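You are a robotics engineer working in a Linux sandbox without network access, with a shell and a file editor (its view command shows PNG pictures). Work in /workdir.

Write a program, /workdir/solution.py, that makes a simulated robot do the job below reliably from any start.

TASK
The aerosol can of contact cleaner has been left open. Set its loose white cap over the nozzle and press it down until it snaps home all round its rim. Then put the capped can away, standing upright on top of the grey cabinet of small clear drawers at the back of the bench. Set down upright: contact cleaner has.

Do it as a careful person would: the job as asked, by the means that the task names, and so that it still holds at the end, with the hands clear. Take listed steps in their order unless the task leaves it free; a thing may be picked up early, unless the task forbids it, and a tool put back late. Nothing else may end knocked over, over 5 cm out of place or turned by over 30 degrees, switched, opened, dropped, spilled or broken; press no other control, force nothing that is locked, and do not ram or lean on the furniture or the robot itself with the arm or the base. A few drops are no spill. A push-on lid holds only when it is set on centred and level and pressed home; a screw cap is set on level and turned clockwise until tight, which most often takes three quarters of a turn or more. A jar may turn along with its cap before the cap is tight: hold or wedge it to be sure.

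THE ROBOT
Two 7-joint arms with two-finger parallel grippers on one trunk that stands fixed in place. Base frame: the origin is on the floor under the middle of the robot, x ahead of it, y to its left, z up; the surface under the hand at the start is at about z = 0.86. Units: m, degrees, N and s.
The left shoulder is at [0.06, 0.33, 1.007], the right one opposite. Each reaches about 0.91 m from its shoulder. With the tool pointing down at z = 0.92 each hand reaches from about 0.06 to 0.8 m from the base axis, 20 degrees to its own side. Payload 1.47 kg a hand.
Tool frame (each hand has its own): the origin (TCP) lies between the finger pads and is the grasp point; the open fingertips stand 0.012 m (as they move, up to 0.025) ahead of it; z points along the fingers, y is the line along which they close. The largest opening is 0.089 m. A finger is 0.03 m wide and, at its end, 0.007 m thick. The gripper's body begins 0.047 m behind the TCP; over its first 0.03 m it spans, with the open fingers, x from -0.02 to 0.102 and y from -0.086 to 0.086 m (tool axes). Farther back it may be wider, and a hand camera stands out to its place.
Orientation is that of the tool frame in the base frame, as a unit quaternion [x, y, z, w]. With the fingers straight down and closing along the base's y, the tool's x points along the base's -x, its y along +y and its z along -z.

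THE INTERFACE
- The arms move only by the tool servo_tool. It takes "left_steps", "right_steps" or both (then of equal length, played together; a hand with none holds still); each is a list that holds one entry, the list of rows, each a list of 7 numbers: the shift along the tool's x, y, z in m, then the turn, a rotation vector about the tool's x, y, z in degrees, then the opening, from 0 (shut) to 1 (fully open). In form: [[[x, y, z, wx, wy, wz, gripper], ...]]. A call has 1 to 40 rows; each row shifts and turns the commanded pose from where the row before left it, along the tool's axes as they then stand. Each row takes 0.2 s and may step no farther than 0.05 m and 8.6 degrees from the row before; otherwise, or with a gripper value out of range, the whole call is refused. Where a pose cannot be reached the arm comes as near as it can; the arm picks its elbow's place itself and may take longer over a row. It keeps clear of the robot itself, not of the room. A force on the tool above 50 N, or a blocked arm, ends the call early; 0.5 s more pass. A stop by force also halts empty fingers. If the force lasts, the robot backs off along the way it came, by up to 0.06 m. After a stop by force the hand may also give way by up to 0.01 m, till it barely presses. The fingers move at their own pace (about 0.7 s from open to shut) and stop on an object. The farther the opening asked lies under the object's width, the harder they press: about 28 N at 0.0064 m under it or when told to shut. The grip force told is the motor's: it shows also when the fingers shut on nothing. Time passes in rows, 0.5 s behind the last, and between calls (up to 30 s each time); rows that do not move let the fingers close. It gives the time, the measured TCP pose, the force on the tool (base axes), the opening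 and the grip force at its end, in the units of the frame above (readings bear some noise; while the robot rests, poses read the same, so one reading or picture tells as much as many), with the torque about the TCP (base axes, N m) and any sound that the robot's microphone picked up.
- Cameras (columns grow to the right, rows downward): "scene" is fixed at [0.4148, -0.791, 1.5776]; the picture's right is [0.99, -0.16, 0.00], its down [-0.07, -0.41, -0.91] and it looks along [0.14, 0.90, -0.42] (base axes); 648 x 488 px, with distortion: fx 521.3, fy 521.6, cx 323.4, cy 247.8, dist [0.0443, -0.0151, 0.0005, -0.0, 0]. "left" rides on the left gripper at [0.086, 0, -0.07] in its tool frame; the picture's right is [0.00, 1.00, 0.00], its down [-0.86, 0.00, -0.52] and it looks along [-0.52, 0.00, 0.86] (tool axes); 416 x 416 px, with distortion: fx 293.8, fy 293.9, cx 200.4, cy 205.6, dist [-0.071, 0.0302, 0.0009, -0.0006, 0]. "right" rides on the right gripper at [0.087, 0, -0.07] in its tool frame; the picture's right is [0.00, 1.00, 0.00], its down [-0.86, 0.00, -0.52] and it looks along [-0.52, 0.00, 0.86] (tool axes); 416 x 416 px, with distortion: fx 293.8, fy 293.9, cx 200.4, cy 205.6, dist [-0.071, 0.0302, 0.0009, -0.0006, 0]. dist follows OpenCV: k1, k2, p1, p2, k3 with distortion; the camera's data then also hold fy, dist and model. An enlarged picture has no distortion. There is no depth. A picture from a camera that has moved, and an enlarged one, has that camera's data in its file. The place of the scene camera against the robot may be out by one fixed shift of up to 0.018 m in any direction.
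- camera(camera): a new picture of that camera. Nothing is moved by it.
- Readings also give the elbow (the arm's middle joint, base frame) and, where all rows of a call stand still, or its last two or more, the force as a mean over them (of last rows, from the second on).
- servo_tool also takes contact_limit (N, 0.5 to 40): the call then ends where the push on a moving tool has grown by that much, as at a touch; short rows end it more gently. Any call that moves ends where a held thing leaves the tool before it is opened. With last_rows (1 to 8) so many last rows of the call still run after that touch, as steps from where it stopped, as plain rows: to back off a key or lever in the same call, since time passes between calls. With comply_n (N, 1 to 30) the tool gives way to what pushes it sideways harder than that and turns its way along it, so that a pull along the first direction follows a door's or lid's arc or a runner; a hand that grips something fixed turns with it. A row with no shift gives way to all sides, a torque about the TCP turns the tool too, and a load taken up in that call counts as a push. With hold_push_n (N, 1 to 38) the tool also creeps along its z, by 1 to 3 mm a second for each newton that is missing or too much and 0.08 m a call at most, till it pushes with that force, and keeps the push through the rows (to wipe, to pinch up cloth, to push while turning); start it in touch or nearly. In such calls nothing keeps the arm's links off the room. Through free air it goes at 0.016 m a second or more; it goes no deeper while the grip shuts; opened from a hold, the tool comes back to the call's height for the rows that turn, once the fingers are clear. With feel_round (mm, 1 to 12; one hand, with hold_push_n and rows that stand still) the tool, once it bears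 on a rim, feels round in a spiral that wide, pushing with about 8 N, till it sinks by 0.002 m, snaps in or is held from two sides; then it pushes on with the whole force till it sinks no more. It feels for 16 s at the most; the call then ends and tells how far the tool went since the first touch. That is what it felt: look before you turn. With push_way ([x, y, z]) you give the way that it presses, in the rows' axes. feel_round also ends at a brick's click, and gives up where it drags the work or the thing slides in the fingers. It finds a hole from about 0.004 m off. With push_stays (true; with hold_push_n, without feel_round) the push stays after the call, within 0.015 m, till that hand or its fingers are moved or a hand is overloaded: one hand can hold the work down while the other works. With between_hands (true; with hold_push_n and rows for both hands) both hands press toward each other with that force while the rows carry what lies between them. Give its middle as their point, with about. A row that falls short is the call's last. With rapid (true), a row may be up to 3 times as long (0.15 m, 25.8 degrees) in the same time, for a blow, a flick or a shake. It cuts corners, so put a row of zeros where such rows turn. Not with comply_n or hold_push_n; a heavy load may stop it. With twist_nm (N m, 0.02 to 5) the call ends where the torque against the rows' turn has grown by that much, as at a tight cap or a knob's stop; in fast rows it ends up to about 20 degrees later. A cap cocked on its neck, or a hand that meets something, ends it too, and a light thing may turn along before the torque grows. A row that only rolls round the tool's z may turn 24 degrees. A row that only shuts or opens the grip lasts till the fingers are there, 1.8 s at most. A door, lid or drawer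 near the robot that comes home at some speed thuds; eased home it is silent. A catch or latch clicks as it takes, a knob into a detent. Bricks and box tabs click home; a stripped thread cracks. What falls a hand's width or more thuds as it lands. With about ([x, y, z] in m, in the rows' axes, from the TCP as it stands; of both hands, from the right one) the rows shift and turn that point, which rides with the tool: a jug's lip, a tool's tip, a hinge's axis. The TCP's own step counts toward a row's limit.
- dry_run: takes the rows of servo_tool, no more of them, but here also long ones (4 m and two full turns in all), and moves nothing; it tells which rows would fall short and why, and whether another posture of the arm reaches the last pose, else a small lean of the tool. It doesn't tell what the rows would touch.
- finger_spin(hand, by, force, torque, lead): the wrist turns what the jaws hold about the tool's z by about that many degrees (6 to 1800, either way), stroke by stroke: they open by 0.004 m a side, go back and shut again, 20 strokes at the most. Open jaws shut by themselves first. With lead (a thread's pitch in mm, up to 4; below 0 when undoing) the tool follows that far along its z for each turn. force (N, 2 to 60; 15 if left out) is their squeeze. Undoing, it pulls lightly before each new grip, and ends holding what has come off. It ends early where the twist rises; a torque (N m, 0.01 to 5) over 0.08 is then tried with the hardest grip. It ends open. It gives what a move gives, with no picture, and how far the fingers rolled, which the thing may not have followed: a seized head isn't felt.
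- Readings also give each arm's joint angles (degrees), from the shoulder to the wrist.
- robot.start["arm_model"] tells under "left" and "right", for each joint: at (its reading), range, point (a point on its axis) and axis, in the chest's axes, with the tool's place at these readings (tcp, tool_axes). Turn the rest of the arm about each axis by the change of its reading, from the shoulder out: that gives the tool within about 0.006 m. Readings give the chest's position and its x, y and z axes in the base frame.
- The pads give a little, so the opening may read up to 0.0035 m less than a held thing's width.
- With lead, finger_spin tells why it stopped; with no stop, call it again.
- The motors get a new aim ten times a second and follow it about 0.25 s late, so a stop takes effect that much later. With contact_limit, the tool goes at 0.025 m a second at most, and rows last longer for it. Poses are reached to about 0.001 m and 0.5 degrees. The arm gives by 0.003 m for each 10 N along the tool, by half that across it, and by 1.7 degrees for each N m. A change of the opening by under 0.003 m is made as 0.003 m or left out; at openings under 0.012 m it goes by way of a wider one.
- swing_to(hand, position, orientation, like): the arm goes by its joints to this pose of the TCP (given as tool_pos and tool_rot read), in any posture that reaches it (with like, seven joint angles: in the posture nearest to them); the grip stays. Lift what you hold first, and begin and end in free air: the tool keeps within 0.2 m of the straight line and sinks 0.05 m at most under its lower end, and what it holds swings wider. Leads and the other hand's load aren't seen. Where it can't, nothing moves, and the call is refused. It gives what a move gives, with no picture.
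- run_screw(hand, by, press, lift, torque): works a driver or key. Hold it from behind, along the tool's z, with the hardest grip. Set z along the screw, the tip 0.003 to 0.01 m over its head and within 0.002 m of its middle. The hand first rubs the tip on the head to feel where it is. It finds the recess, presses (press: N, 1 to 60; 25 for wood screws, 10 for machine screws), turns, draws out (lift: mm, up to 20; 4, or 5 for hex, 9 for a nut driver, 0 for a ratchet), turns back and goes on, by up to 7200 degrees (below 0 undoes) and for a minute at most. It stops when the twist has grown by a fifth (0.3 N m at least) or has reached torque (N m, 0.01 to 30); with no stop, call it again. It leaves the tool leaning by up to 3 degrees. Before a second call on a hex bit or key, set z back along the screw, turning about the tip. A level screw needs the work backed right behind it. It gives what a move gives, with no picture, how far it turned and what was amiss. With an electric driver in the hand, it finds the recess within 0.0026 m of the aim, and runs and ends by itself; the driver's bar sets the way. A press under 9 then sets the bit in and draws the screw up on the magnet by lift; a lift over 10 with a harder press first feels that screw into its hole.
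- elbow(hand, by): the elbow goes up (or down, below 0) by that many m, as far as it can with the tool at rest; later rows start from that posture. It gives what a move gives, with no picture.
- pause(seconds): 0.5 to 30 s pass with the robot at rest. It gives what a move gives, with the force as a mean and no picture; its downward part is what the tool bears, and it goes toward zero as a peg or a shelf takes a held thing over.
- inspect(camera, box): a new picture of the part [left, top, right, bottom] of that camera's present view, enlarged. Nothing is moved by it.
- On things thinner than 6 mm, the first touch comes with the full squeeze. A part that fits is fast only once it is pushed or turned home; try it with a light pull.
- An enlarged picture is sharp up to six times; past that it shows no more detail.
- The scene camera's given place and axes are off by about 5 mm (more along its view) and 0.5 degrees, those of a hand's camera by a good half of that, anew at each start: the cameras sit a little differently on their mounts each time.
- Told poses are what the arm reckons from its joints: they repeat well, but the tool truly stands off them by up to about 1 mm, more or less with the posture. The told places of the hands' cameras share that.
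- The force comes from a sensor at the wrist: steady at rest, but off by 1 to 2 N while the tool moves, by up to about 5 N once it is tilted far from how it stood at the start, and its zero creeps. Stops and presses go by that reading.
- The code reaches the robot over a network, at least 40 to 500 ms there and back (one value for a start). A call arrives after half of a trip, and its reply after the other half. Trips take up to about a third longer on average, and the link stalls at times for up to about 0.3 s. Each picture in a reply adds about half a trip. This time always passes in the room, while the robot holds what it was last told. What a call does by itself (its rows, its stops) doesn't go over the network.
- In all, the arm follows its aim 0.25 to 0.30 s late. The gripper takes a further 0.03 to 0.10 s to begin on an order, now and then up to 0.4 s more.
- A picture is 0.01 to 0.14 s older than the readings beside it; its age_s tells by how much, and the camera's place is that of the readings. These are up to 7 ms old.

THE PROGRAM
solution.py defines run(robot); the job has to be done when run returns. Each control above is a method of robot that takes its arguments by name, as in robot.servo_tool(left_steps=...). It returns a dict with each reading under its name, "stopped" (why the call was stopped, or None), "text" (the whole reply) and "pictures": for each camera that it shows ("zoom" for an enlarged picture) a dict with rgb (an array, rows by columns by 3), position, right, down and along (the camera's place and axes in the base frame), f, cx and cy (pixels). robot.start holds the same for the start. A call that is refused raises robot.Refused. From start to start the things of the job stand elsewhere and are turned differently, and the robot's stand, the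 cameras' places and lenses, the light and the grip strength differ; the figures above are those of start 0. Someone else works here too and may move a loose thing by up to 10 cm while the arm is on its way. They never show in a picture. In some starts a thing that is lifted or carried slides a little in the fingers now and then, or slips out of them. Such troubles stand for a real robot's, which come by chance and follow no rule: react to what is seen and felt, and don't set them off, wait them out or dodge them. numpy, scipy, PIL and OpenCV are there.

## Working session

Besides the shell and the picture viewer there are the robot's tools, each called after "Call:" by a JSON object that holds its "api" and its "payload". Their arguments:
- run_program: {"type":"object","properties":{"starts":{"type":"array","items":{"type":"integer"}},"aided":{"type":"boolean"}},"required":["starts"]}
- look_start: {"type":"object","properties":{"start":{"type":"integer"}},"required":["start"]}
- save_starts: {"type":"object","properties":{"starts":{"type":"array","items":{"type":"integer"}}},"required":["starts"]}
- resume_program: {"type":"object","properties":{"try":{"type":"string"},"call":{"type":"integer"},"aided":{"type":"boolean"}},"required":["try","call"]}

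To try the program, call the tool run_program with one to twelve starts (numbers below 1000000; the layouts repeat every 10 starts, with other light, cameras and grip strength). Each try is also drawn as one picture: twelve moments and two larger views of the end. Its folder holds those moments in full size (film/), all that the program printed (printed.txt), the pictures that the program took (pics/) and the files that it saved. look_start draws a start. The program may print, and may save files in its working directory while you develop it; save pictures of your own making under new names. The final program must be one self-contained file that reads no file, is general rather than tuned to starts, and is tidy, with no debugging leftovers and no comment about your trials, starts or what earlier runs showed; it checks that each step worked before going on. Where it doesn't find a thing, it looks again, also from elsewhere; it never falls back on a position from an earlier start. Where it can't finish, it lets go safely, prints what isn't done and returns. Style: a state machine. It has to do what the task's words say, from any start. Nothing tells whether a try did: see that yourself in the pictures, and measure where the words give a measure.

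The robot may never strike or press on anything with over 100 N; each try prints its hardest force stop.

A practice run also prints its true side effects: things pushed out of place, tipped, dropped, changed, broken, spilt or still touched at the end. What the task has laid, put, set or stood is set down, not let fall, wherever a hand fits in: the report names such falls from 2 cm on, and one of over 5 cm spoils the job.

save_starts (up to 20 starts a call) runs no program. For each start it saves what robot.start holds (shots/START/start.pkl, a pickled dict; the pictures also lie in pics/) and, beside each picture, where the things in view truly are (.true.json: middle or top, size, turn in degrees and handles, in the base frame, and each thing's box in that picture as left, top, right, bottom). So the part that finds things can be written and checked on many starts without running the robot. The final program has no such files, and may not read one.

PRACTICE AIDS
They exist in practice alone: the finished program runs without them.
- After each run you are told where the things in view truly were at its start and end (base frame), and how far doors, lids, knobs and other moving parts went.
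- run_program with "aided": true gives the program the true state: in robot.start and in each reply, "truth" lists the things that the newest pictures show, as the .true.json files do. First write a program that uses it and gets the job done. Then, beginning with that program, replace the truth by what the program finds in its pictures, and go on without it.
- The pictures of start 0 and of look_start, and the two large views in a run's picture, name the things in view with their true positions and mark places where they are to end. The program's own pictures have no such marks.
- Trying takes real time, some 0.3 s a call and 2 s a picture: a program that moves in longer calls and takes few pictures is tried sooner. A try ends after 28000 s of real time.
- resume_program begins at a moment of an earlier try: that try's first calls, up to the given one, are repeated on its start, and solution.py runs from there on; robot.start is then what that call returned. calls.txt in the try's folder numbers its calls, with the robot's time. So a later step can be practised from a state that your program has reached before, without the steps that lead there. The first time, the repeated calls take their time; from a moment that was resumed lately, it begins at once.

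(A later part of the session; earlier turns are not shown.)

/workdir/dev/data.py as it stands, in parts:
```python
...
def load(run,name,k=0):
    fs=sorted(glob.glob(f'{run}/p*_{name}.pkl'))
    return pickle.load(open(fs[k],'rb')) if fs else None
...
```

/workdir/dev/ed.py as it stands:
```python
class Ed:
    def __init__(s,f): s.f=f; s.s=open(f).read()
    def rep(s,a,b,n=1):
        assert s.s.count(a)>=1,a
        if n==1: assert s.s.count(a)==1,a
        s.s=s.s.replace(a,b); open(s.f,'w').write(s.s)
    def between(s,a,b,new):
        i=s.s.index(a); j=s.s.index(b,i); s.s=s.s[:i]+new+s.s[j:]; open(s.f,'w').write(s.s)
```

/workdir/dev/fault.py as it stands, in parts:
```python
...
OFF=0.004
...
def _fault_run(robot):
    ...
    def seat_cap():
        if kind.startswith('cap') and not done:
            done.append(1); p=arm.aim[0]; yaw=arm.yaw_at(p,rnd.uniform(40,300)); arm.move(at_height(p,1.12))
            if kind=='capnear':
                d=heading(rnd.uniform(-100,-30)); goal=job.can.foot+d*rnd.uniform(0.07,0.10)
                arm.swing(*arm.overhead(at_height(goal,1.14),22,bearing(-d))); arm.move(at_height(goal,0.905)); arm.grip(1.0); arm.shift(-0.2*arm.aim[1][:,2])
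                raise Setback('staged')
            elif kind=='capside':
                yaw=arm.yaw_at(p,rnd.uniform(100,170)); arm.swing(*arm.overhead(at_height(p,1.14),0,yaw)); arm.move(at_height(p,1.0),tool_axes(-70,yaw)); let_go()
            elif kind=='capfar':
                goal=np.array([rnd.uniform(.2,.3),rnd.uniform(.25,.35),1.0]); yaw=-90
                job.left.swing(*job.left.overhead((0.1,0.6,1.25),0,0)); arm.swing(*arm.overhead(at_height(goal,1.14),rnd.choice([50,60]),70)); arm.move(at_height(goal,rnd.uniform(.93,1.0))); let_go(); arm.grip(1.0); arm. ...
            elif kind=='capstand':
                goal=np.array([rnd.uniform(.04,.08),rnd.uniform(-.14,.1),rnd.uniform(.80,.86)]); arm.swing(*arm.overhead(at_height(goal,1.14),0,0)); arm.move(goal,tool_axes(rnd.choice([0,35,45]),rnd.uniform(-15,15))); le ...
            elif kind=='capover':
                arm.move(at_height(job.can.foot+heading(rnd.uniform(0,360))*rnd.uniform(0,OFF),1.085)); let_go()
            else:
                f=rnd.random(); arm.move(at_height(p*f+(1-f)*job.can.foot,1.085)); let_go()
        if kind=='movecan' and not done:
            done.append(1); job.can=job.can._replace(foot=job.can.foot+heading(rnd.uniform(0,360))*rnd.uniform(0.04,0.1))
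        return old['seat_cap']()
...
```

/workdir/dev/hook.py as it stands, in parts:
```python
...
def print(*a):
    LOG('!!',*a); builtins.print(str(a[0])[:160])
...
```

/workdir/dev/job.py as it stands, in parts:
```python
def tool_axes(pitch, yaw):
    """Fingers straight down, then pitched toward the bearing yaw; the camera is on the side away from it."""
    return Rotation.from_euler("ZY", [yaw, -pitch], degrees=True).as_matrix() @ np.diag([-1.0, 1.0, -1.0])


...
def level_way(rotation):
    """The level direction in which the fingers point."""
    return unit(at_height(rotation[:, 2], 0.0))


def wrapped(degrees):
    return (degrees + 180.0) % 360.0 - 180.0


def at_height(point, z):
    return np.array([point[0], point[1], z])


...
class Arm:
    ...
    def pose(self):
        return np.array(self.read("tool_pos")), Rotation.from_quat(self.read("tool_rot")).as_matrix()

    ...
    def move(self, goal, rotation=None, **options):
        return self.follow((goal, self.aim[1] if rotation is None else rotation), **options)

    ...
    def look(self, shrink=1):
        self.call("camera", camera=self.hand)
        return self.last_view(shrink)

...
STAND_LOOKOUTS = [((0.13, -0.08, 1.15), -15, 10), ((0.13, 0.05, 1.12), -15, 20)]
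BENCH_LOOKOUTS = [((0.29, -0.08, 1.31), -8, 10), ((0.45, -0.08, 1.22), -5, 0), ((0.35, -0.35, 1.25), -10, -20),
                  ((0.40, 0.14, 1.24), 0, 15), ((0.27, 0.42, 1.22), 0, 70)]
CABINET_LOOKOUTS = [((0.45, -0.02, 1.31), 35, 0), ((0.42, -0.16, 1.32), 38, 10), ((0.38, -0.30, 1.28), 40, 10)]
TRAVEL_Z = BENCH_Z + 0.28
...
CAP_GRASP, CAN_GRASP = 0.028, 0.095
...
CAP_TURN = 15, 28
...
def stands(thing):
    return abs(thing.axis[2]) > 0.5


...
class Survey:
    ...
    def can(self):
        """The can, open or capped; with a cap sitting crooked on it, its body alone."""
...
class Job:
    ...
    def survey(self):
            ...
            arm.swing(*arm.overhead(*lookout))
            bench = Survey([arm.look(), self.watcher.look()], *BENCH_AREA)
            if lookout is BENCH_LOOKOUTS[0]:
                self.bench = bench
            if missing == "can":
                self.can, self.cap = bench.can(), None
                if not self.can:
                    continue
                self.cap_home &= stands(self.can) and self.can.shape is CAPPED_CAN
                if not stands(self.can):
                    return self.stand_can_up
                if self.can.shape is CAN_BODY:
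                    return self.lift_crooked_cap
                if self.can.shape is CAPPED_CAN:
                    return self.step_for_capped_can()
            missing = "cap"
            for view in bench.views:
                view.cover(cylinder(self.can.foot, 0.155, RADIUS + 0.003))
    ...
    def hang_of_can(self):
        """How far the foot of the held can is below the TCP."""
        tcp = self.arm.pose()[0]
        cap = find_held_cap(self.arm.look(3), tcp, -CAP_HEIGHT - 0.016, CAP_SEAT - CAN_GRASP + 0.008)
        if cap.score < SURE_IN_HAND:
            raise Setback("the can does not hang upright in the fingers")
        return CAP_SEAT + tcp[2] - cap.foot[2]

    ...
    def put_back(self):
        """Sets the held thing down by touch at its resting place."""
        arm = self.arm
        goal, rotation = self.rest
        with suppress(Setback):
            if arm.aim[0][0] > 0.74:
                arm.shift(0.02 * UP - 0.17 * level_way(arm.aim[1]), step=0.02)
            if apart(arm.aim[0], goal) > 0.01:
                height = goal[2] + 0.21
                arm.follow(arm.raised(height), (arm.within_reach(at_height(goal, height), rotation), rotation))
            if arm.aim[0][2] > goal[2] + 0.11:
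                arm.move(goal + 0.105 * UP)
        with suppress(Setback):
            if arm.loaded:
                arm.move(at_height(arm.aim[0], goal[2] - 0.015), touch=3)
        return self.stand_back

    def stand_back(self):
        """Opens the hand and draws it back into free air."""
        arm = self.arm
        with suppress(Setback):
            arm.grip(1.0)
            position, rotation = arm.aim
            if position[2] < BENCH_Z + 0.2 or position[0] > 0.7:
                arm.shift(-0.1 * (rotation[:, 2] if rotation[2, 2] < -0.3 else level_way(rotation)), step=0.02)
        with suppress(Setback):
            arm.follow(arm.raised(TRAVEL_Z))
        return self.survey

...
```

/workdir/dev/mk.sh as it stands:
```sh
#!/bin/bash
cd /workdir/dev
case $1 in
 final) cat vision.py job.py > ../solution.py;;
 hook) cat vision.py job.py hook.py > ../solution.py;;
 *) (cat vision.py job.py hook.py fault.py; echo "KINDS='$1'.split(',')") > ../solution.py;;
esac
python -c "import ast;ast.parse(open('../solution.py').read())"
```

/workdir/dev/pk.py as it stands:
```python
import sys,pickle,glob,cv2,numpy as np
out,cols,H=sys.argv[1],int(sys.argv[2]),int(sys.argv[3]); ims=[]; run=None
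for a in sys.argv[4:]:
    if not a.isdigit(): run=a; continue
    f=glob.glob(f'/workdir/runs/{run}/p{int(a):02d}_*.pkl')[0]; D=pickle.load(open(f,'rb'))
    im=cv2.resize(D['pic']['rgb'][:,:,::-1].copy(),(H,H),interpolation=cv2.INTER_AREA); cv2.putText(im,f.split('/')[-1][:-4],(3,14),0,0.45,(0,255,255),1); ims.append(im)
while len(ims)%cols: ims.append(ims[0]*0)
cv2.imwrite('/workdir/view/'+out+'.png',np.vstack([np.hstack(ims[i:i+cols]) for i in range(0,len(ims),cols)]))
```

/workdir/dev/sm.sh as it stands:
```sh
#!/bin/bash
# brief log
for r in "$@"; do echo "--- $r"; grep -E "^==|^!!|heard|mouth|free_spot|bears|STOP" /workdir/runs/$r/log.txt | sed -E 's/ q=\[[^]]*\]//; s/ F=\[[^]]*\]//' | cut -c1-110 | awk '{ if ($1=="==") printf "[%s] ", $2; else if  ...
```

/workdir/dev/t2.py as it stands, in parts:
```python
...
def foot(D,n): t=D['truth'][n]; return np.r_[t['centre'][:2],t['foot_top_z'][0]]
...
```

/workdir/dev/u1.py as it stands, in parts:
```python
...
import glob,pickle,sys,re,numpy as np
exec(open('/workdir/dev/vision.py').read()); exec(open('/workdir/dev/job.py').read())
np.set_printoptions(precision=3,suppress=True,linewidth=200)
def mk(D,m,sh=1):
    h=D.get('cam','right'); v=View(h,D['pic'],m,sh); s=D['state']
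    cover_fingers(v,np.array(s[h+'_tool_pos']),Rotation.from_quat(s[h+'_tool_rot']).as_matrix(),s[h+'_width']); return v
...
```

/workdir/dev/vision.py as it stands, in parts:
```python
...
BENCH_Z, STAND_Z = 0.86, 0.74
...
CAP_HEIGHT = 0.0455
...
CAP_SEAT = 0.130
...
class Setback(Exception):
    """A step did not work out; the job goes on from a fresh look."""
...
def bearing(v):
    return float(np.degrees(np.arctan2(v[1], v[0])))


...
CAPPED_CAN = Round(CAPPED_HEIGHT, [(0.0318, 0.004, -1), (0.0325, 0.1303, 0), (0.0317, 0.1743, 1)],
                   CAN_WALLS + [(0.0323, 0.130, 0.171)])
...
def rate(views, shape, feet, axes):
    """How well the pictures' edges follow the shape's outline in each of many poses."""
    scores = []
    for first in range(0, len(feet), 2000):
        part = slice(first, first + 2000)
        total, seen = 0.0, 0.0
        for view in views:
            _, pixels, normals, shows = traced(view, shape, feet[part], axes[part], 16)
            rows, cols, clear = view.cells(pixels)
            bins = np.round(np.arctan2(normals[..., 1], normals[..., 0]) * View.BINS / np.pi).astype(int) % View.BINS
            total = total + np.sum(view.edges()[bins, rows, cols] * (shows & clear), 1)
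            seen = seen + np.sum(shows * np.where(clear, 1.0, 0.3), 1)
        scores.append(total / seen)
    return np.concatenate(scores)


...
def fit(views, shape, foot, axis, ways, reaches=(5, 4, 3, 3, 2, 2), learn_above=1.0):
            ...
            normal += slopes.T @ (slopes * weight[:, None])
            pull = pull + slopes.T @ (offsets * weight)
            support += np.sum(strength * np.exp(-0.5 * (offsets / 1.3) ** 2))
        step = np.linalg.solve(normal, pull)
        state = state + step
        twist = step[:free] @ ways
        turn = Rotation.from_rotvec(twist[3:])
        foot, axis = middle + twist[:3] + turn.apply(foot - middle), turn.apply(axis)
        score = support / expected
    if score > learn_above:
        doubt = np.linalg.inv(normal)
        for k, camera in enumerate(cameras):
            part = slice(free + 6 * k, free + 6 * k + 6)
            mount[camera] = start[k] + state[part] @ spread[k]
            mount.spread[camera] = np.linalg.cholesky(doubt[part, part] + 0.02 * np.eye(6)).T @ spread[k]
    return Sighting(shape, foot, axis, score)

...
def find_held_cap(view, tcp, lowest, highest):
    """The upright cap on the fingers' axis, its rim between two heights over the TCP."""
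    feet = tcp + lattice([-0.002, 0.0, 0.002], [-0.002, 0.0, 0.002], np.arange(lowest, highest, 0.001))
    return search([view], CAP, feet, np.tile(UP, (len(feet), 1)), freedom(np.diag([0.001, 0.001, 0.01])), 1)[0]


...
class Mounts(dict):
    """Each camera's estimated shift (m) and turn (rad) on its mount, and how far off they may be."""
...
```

```bash
cd /workdir; dev/sm.sh 018_start17 | cut -c1-900 | head -8; sed -n '/== seat_cap/,$p' runs/018_start17/log.txt | awk '/== seat_cap/{n++} n>=2' | sed -E 's/ q=\[[^]]*\]//' | cut -c1-140 | grep -v "^ dry" | sed -n '1,22p;40,85p'
```

```text
--- 018_start17

!! FAULT capside
[survey] [take_cap] { mouth 0.03} { mouth 0.0} [seat_cap] 
!! seat_cap: the held thing slipped out of the fingers
[stand_back] [survey] [stand_cap_up] { mouth 0.02} [move_can] { free_spot [ 0.25 -0.1 0.955]} [put_back] { 94s servo r [ 0.251 -0.1001 0.9437] w=0.0648 g=27.1 STOP} [stand_back] [survey] [stand_cap_up] { mouth 0.01} { free_spot [0.34 0.11 0.894]} [put_back] { 136s servo r [0.3398 0.1104 0.9044] w=0.0612 g=8.2 STOP} [stand_back] [survey] [take_cap] { mouth 0.01} { mouth 0.01} [seat_cap] { 180s servo r [ 0.252 -0.1013 1.0193] w=0.0656 g=19.4 STOP} [press_cap] { 196s servo r [ 0.2523 -0.1006 1.0614] w=0.0 g=21.5 STOP} { 199s servo r [ 0.2526 -0.0997 1.0602] w=0.0 g=22.1 heard: snap} [find_cabinet] [survey] [take_can] [carry_can] { 236s servo r [ 0.7184 -0.1295 1.2927] w=0.0656 g=28.1 heard: pop} 
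!! carry_can: the can does not hang upright in the fingers
[put_back] { 245s servo r [ 0.25 -0.0997 1.0164] w=0.0643 g=25.7 STOP} [stand_back] [survey] [lift_crooked_cap] 
== seat_cap r
 176s servo r [ 0.251  -0.1023  1.0853] F=[-0.7, -0.2, 0.4] w=0.062 g=9.8 
 pic27 ('lid', [0.251, -0.102, 1.08], 0) ('con', [0.252, -0.103, 0.941], 0)
  see open 1 [ 0.2525 -0.1022  0.86  ] [0. 0. 1.] [0.42, 0.22] 0.1s
  see cap 1 [ 0.2528 -0.1009  1.0565] [0. 0. 1.] [0.34] 0.0s
 180s servo r [ 0.252  -0.1013  1.0193] F=[-0.2, -0.5, 0.7] w=0.0656 g=19.4 STOP
 182s servo r [ 0.252  -0.1012  1.0193] F=[-0.2, 0.2, 0.2] w=0.0888 g=0.0 
 183s servo r [ 0.2515 -0.1021  1.1393] F=[0.2, 0.6, 0.7] w=0.0888 g=0.1 
== press_cap r
 187s swing r [ 0.252  -0.1018  1.1407] F=[-0.4, 0.1, 0.5] w=0.0888 g=0.1 
 pic28 ('lid', [0.252, -0.102, 1.014], 0) ('con', [0.252, -0.102, 0.941], 0)
  see capped 1 [ 0.2512 -0.1011  0.86  ] [0. 0. 1.] [0.75, 0.25, 0.24] 0.2s
 190s swing r [ 0.2515 -0.1002  1.1404] F=[-0.1, 0.3, 0.6] w=0.0888 g=0.0 
 pic29 ('lid', [0.252, -0.102, 1.014], 0) ('con', [0.252, -0.102, 0.941], 0)
  see capped 1 [ 0.2517 -0.1011  0.86  ] [0. 0. 1.] [0.61, 0.22, 0.19] 0.2s
  over [ 0.2514 -0.101   0.86  ] 0.68
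 193s servo r [ 0.2515 -0.1002  1.1404] F=[0.0, 0.3, 0.4] w=0.0 g=20.0 
 194s servo r [ 0.2518 -0.101   1.081 ] F=[-0.2, 0.5, 0.8] w=0.0 g=20.6 
 196s servo r [ 0.2523 -0.1006  1.0614] F=[0.1, 0.3, 0.9] w=0.0 g=21.5 STOP
 199s servo r [ 0.2526 -0.0997  1.0602] F=[-2.6, -3.5, 22.9] w=0.0 g=22.1  heard: snap
 201s servo r [ 0.2505 -0.1016  1.0898] F=[-0.2, 0.4, 0.3] w=0.0 g=20.8 
 203s servo r [ 0.2505 -0.1016  1.0897] F=[-0.3, 0.5, 0.4] w=0.0888 g=0.0 
 pic34 ('lid', [0.252, -0.102, 1.013], 0) ('con', [0.252, -0.102, 0.941], 0)
  see capped 1 [ 0.2507 -0.101   0.86  ] [0. 0. 1.] [0.72, 0.72, 0.42] 0.1s
 221s servo r [ 0.3019 -0.2099  0.9955] F=[0.2, 0.9, 1.0] w=0.0888 g=0.1 
 pic35 ('lid', [0.252, -0.102, 1.013], 0) ('con', [0.252, -0.102, 0.941], 0)
  see capped 1 [ 0.2514 -0.1002  0.86  ] [0. 0. 1.] [0.59, 0.45, 0.41] 0.1s
 227s servo r [ 0.2495 -0.0992  0.9568] F=[0.1, 0.3, 0.0] w=0.0888 g=0.1 
 229s servo r [ 0.2505 -0.0992  0.9555] F=[-0.3, 0.2, 0.5] w=0.0648 g=28.2 
== carry_can r
 236s servo r [ 0.7184 -0.1295  1.2927] F=[-0.4, 0.0, 0.3] w=0.0656 g=28.1  heard: pop
 pic36 ('lid', [0.712, -0.136, 1.305], 5) ('con', [0.241, -0.095, 0.941], 0)
  see cap 1 [ 0.7164 -0.1315  1.2812] [0. 0. 1.] [0.33] 0.0s
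!! carry_can: the can does not hang upright in the fingers
== put_back r
 240s servo r [ 0.2503 -0.1001  1.1651] F=[-0.1, 0.3, 0.4] w=0.0643 g=25.7 
 242s servo r [ 0.2504 -0.0994  1.0596] F=[0.0, 0.2, 0.4] w=0.0643 g=25.6 
 245s servo r [ 0.25   -0.0997  1.0164] F=[0.4, -0.1, 1.2] w=0.0643 g=25.7 STOP
== stand_back r
 247s servo r [ 0.25   -0.0997  1.0164] F=[0.4, 0.0, 0.4] w=0.0888 g=0.1 
 248s servo r [ 0.2926 -0.1902  1.0164] F=[-0.3, 0.0, 0.7] w=0.0888 g=0.1 
 250s servo r [ 0.293  -0.1902  1.1402] F=[-0.2, 0.1, 0.1] w=0.0888 g=0.1 
== survey r
 253s swing r [ 0.2902 -0.08    1.3101] F=[-0.6, -0.1, 0.2] w=0.0888 g=0.0 
 pic37 ('lid', [0.255, -0.111, 1.013], 32) ('con', [0.241, -0.095, 0.941], 0)
 pic38 ('lid', [0.255, -0.111, 1.013], 32) ('con', [0.241, -0.095, 0.941], 0)
  see body 2 [ 0.2446 -0.094   0.86  ] [0. 0. 1.] [0.76, 0.76, 0.75, 0.72] 0.4s
  see cap 2 [ 0.246  -0.1009  0.9946] [ 0.34 -0.39  0.86] [0.65, 0.64, 0.36] 0.1s
== lift_crooked_cap r
 258s swing r [ 0.2445 -0.0934  1.1395] F=[-0.2, 0.3, 0.2] w=0.0888 g=0.1 
 pic39 ('lid', [0.255, -0.111, 1.013], 32) ('con', [0.241, -0.095, 0.941], 0)
  see body 1 [ 0.2356 -0.013   0.86  ] [0. 0. 1.] [0.0, 0.0, nan] 0.1s
!! lift_crooked_cap: it is not where it was seen
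== stand_back r
 260s servo r [ 0.2444 -0.0935  1.1398] F=[-0.2, 0.1, 0.1] w=0.0888 g=0.1 
 261s servo r [ 0.2444 -0.0935  1.1398] F=[-0.2, 0.2, 0.1] w=0.0888 g=0.0 
== survey r
 264s swing r [ 0.2908 -0.08    1.3102] F=[-0.2, -0.2, -0.1] w=0.0888 g=0.1 
 pic40 ('lid', [0.255, -0.111, 1.013], 32) ('con', [0.241, -0.095, 0.941], 0)
 pic41 ('lid', [0.255, -0.111, 1.013], 32) ('con', [0.241, -0.095, 0.941], 0)
  see body 2 [ 0.2445 -0.0933  0.86  ] [0. 0. 1.] [0.76, 0.76, 0.72, 0.72] 0.4s
  see cap 2 [ 0.246  -0.1014  0.9946] [ 0.34 -0.37  0.86] [0.68, 0.65, 0.49] 0.1s
== lift_crooked_cap r
 269s swing r [ 0.2448 -0.0935  1.14  ] F=[0.1, 0.1, 0.4] w=0.0888 g=0.1 
 pic42 ('lid', [0.255, -0.111, 1.013], 32) ('con', [0.241, -0.095, 0.941], 0)
  see body 1 [ 0.2385 -0.0243  0.86  ] [0. 0. 1.] [0.0, nan, nan] 0.1s
!! lift_crooked_cap: it is not where it was seen
== stand_back r
```

```bash
cd /workdir; sed -n '/== carry_can/,$p' runs/018_start35/log.txt | sed -E 's/ q=\[[^]]*\]//; s/ F=\[[^]]*\]//' | cut -c1-120 | grep -v "see cap 2\|see body" | head -42
```

```text
== carry_can r
 dry right hand would fall short: row 7 (row 7: the arm is stretched; short by 0.015 m and 0.0 degrees; no clear posture
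 dry right hand would fall short: row 7 (row 7: the arm is stretched; short by 0.01 m and 0.0 degrees; no clear posture 
 dry every row is in reach
 88s servo r [ 0.7145 -0.1712  1.3146] w=0.0 g=19.2 
!! carry_can: the held thing slipped out of the fingers
== stand_back r
 90s servo r [ 0.7145 -0.1715  1.3146] w=0.0889 g=0.1 
 91s servo r [ 0.6367 -0.2335  1.3135] w=0.0889 g=0.1 
 92s servo r [ 0.6367 -0.2334  1.3143] w=0.0889 g=0.1 
== survey r
 95s swing r [ 0.29   -0.0798  1.3103] w=0.0889 g=0.0 
 pic17 ('lid', [0.097, 0.248, 0.892], 90) ('con', [0.16, 0.284, 0.893], 90)
 pic18 ('lid', [0.097, 0.248, 0.892], 90) ('con', [0.16, 0.284, 0.893], 90)
  see open 2 [ 0.6043 -0.4462  0.86  ] [0. 0. 1.] [0.3, 0.28, 0.26, 0.26] 1.0s
  see capped 2 [ 0.4329 -0.23    0.86  ] [0. 0. 1.] [0.28, 0.26, 0.24, 0.23] 0.8s
  see open 2 [0.2352 0.3253 0.892 ] [-0.86 -0.51  0.  ] [0.35, 0.29, 0.27] 0.2s
  see capped 2 [0.2328 0.3257 0.8931] [-0.87 -0.5   0.  ] [0.39, 0.33, 0.3] 0.2s
 99s swing r [ 0.4498 -0.0799  1.2201] w=0.0889 g=0.1 
 pic19 ('lid', [0.097, 0.248, 0.892], 90) ('con', [0.16, 0.284, 0.893], 90)
 pic20 ('lid', [0.097, 0.248, 0.892], 90) ('con', [0.16, 0.284, 0.893], 90)
  see open 2 [ 0.6072 -0.4481  0.86  ] [0. 0. 1.] [0.28, 0.27, 0.27, 0.23] 1.0s
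  see capped 2 [ 0.5199 -0.4126  0.86  ] [0. 0. 1.] [0.31, 0.26, 0.26, 0.24] 0.8s
  see open 2 [0.2254 0.3229 0.8934] [-0.84 -0.54  0.  ] [0.3, 0.29, 0.22] 0.2s
  see capped 2 [0.1232 0.2591 0.8929] [0.86 0.52 0.  ] [0.4, 0.35, 0.28] 0.1s
 104s swing r [ 0.3506 -0.3485  1.2503] w=0.0889 g=0.1 
 pic21 ('lid', [0.097, 0.248, 0.892], 90) ('con', [0.16, 0.284, 0.893], 90)
 pic22 ('lid', [0.097, 0.248, 0.892], 90) ('con', [0.16, 0.284, 0.893], 90)
  see open 2 [ 0.6382 -0.4484  0.86  ] [0. 0. 1.] [0.31, 0.31, 0.29, 0.25] 1.0s
  see capped 2 [ 0.5842 -0.4233  0.86  ] [0. 0. 1.] [0.32, 0.29, 0.25, 0.25] 0.9s
  see open 2 [0.2608 0.2984 0.893 ] [-0.98 -0.18  0.  ] [0.27, 0.27, 0.23] 0.2s
  see capped 2 [0.1233 0.2592 0.8929] [0.86 0.52 0.  ] [0.38, 0.33, 0.21] 0.1s
 112s swing r [ 0.2196 -0.4001  1.2401] w=0.0889 g=0.0 
 118s swing l [0.4003 0.1396 1.2403] w=0.0889 g=0.0 
 pic23 ('lid', [0.097, 0.248, 0.892], 90) ('con', [0.16, 0.284, 0.893], 90)
 pic24 ('lid', [0.097, 0.248, 0.892], 90) ('con', [0.16, 0.284, 0.893], 90)
  see open 2 [0.4399 0.1231 0.86  ] [0. 0. 1.] [0.3, 0.28, 0.28, 0.27] 1.0s
  see capped 2 [0.6701 0.4219 0.86  ] [0. 0. 1.] [0.29, 0.26, 0.26, 0.26] 0.7s
 122s swing l [0.2693 0.4198 1.2194] w=0.0889 g=0.0 
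 pic25 ('lid', [0.097, 0.248, 0.892], 90) ('con', [0.16, 0.284, 0.893], 90)
 pic26 ('lid', [0.097, 0.248, 0.892], 90) ('con', [0.16, 0.284, 0.893], 90)
  see open 2 [0.7131 0.5191 0.86  ] [0. 0. 1.] [0.32, 0.31, 0.3, 0.3] 0.9s
```

```bash
cd /workdir; python dev/pk.py a 4 330 018_start35 17 18 23 24 25 26 018_start17 36 39
```

```text
(no output)
```

View /workdir/view/a.png

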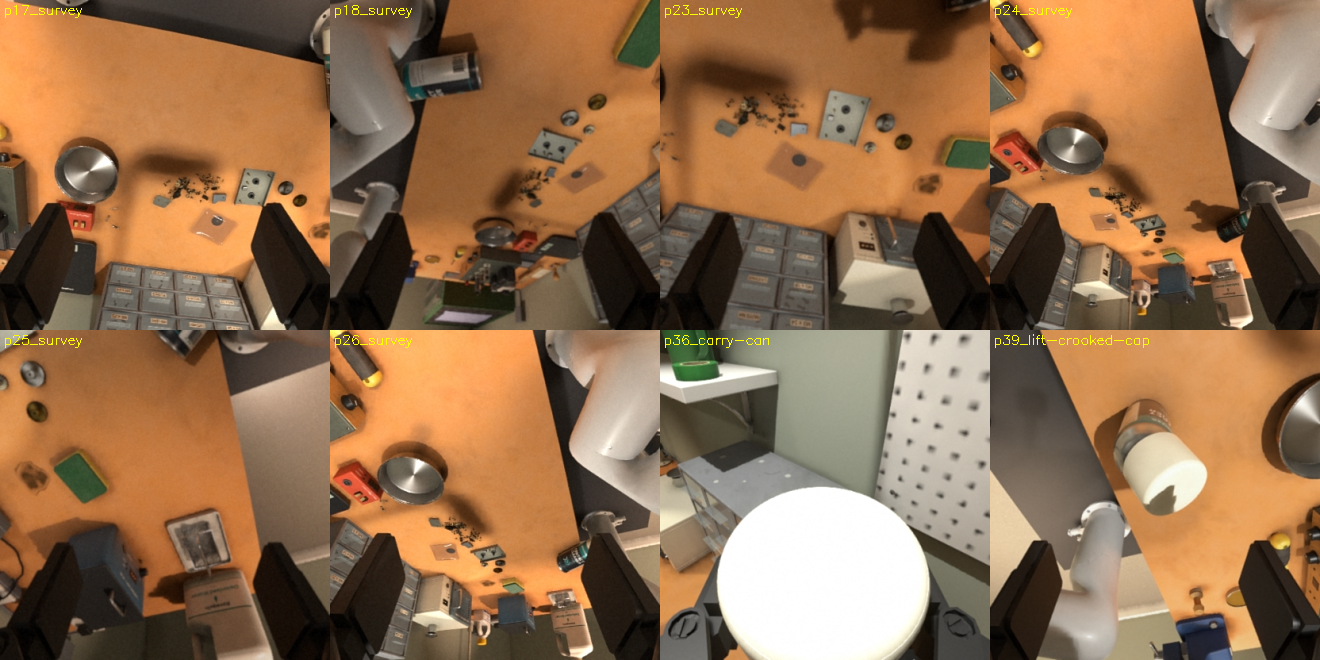

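```bash
cd /workdir/dev; cat > x4.py <<'EOF'
from ed import Ed
v=Ed('vision.py'); j=Ed('job.py'); f=Ed('fault.py')
v.rep("scores.append(total / seen)","scores.append(total / np.maximum(seen, 8))")
v.rep("score = support / expected","score = support / max(expected, 24)")
j.between("BENCH_LOOKOUTS = [","CABINET_LOOKOUTS",'''BENCH_LOOKOUTS = [((0.29, -0.08, 1.31), -8, 10), ((0.45, -0.08, 1.22), -5, 0), ((0.26, -0.33, 1.27), -10, 0),
                  ((0.26, 0.31, 1.27), -10, 0), ((0.42, 0.22, 1.22), 0, 0)]
''')
j.rep('''stands(self.can) and self.can.shape is CAPPED_CAN
''','''stands(self.can) and self.can.shape is CAPPED_CAN and "pop" not in self.right.sounds
''')
j.rep('''        tcp = self.arm.pose()[0]
        cap = find_held_cap(self.arm.look(3)''','''        if "pop" in self.arm.sounds:
            raise Setback("the cap has popped off")
        tcp = self.arm.pose()[0]
        cap = find_held_cap(self.arm.look(3)''')
j.rep('''            if arm.loaded:
                arm.move(at_height(arm.aim[0], goal[2] - 0.015), touch=3)
        return self.stand_back
''','''            if arm.loaded and not arm.move(at_height(arm.aim[0], goal[2] - 0.015), touch=3) and is_level(rotation):
                arm.move(arm.aim[0], tool_axes(CAP_TURN[1] - 90, bearing(-rotation[:, 2])))
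                arm.move(at_height(arm.aim[0], BENCH_Z + 0.015), touch=3)
        return self.stand_back
''')
j.rep('''        """Sets the held thing down by touch at its resting place."""''','''        """Sets the held thing down by touch at its resting place; a level hand is sloped if it has to go lower."""''')
j.rep("(rotation[:, 2] if rotation[2, 2] < -0.3 else level_way(rotation))","(level_way(rotation) if is_level(rotation) else rotation[:, 2])")
j.rep('''def wrapped(''','''def is_level(rotation):
    return rotation[2, 2] > -0.3


def wrapped(''')
f.rep("rnd.uniform(0,OFF)","rnd.uniform(0.008,0.018)")
EOF
python x4.py; cat > u4.py <<'EOF'
from u1 import *
for f in sorted(glob.glob('/workdir/runs/01[5-9]*/p*_carry-can.pkl')+glob.glob('/workdir/runs/02*/p*_carry-can.pkl')):
    D=pickle.load(open(f,'rb')); m=Mounts(); m.update(D['mount']); tcp=np.array(D['state']['right_tool_pos']); t=D['truth']['lid']
    c=find_held_cap(mk(D,m,3),tcp,-CAP_HEIGHT-0.016,CAP_SEAT-CAN_GRASP+0.008)
    print(f[14:-14],f"{c.score:.2f} rim {c.foot[2]-tcp[2]:.3f} true {t['centre'][2]-0.0228-tcp[2]:.3f}",end=' | ')
EOF
python u4.py; grep -n "swing_to\|servo" ../runs/018_start17/calls.txt | awk -F'[: ]' '$3>=228 && $3<=251' | head -12; ./mk.sh hook
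```

```text
015_start27/p17 0.56 rim 0.035 true 0.035 | 015_start28/p17 0.45 rim -0.044 true -0.051 | 015_start31/p17 0.60 rim 0.036 true 0.034 | 015_start34/p17 0.58 rim 0.035 true 0.035 | 015_start37/p52 0.61 rim 0.027 true 0.027 | 016_start34/p41 0.59 rim 0.035 true 0.035 | 016_start34/p42 0.51 rim 0.035 true 0.035 | 018_start17/p36 0.33 rim -0.012 true -0.010 | 018_start22/p18 0.53 rim 0.034 true 0.033 | 018_start22/p19 0.53 rim 0.034 true 0.033 | 018_start30/p47 0.59 rim 0.035 true 0.035 | 018_start30/p48 0.53 rim 0.035 true 0.035 | 018_start31/p36 0.58 rim 0.036 true 0.034 | 018_start31/p37 0.52 rim 0.036 true 0.034 | 018_start33/p18 0.58 rim 0.035 true 0.033 | 018_start33/p19 0.52 rim 0.035 true 0.034 | 018_start34/p17 0.54 rim -0.010 true -0.010 | 018_start34/p18 0.53 rim -0.009 true -0.009 | 018_start36/p17 0.47 rim -0.016 true -0.019 | 018_start36/p18 0.38 rim -0.015 true -0.019 | 018_start38/p24 0.55 rim 0.036 true 0.033 | 018_start38/p25 0.57 rim 0.036 true 0.033 | 018_start39/p21 0.56 rim 0.035 true 0.034 | 018_start39/p22 0.54 rim 0.035 true 0.034 | 111:111 229.1 s servo_tool
119:119 235.9 s servo_tool
121:121 240.4 s servo_tool
122:122 241.8 s servo_tool
123:123 244.8 s servo_tool
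124:124 246.7 s servo_tool
125:125 248.5 s servo_tool
126:126 250.2 s servo_tool
```

Call:
{"api": "resume_program", "payload": {"try": "018_start17", "call": 126, "aided": true}}

```text
start 17: the program ran to its end; ended at 350 s after 58 calls; force stops 0; side effects: none; picture: runs/019_start17/film.png
truly, at the start (base frame, m): contact cleaner can middle [0.257, 0.133, 0.941], turned 84.0 degrees; small parts cabinet top top [0.864, 0.105, 1.16], turned -90.0 degrees; input valve middle [0.535, -0.38, 0.954], turned -90.0 degrees; driver valve middle [0.535, -0.435, 0.96], turned -90.0 degrees; output valve middle [0.535, -0.49, 0.969], turned -90.0 degrees; input selector middle [0.475, -0.37, 0.891], turned to -55.0 degrees (shut -55.0, open 55.0); volume knob middle [0.475, -0.435, 0.891], turned to -135.0 degrees (shut -135.0, open 135.0); flat screwdriver middle [0.425, -0.48, 0.875], turned -87.0 degrees; felt oil applicator middle [0.23, -0.51, 0.886], turned -90.0 degrees; screw dish middle [0.485, -0.17, 0.881], turned -90.0 degrees; tin of oiled felt middle [0.33, -0.555, 0.866], turned -90.0 degrees; lid middle [0.29, -0.07, 0.883], turned -90.0 degrees; valve amplifier middle [0.579, -0.48, 0.924], turned -90.0 degrees; red terminal thumb nut middle [0.52, -0.605, 0.935], turned -90.0 degrees; dummy load middle [0.542, -0.59, 0.928], turned -90.0 degrees
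truly, at the end (base frame, m): contact cleaner can middle [0.843, -0.019, 1.241], turned 32.0 degrees; small parts cabinet top top [0.864, 0.105, 1.16], turned -90.0 degrees; lid middle [0.843, -0.019, 1.313], turned -108.0 degrees; tape measure middle [0.879, -0.32, 1.301], turned -90.0 degrees; top right small parts cabinet drawer middle [0.859, -0.04, 1.108], slid to 0.0 (shut 0.0, open 0.125); spanner middle [0.91, -0.385, 1.379], turned 168.0 degrees; adjustable spanner middle [0.914, -0.133, 1.567], turned -175.0 degrees; stubby screwdriver middle [0.879, -0.48, 1.284], turned -90.0 degrees; top third small parts cabinet drawer middle [0.859, 0.057, 1.108], slid to 0.0 (shut 0.0, open 0.125); spanner middle [0.91, -0.309, 1.582], turned 168.0 degrees; second right small parts cabinet drawer middle [0.859, -0.04, 1.035], slid to 0.0 (shut 0.0, open 0.125); second third small parts cabinet drawer middle [0.859, 0.057, 1.035], slid to 0.0 (shut 0.0, open 0.125); insulating tape middle [0.836, 0.216, 1.329], turned -71.0 degrees; test key middle [0.622, -0.228, 0.901], slid to -0.0 (shut 0.0, open 0.002); third right small parts cabinet drawer middle [0.859, -0.04, 0.962], slid to 0.0 (shut 0.0, open 0.125); top second small parts cabinet drawer middle [0.859, 0.154, 1.108], slid to 0.0 (shut 0.0, open 0.125)
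truly, parts that move: input selector turns from -55 (shut) to 55 (open) degrees: -55 at the start, -55 to -55 on the way, -55 at the end; volume knob turns from -135 (shut) to 135 (open) degrees: -135 at the start, -135 to -135 on the way, -135 at the end; joint yoke turns from -40 (shut) to 40 (open) degrees: 2.2 at the start, 2.2 to 2.2 on the way, 2.2 at the end; test key slides from 0 (shut) to 2 (open) mm: -0 at the start, -0 to -0 on the way, -0 at the end; top right small parts cabinet drawer slides from 0 (shut) to 125 (open) mm: 0 at the start, 0 to 0 on the way, 0 at the end; top third small parts cabinet drawer slides from 0 (shut) to 125 (open) mm: 0 at the start, 0 to 0 on the way, 0 at the end; second right small parts cabinet drawer slides from 0 (shut) to 125 (open) mm: 0 at the start, 0 to 0 on the way, 0 at the end; second third small parts cabinet drawer slides from 0 (shut) to 125 (open) mm: 0 at the start, 0 to 0 on the way, 0 at the end
lift_crooked_cap
```

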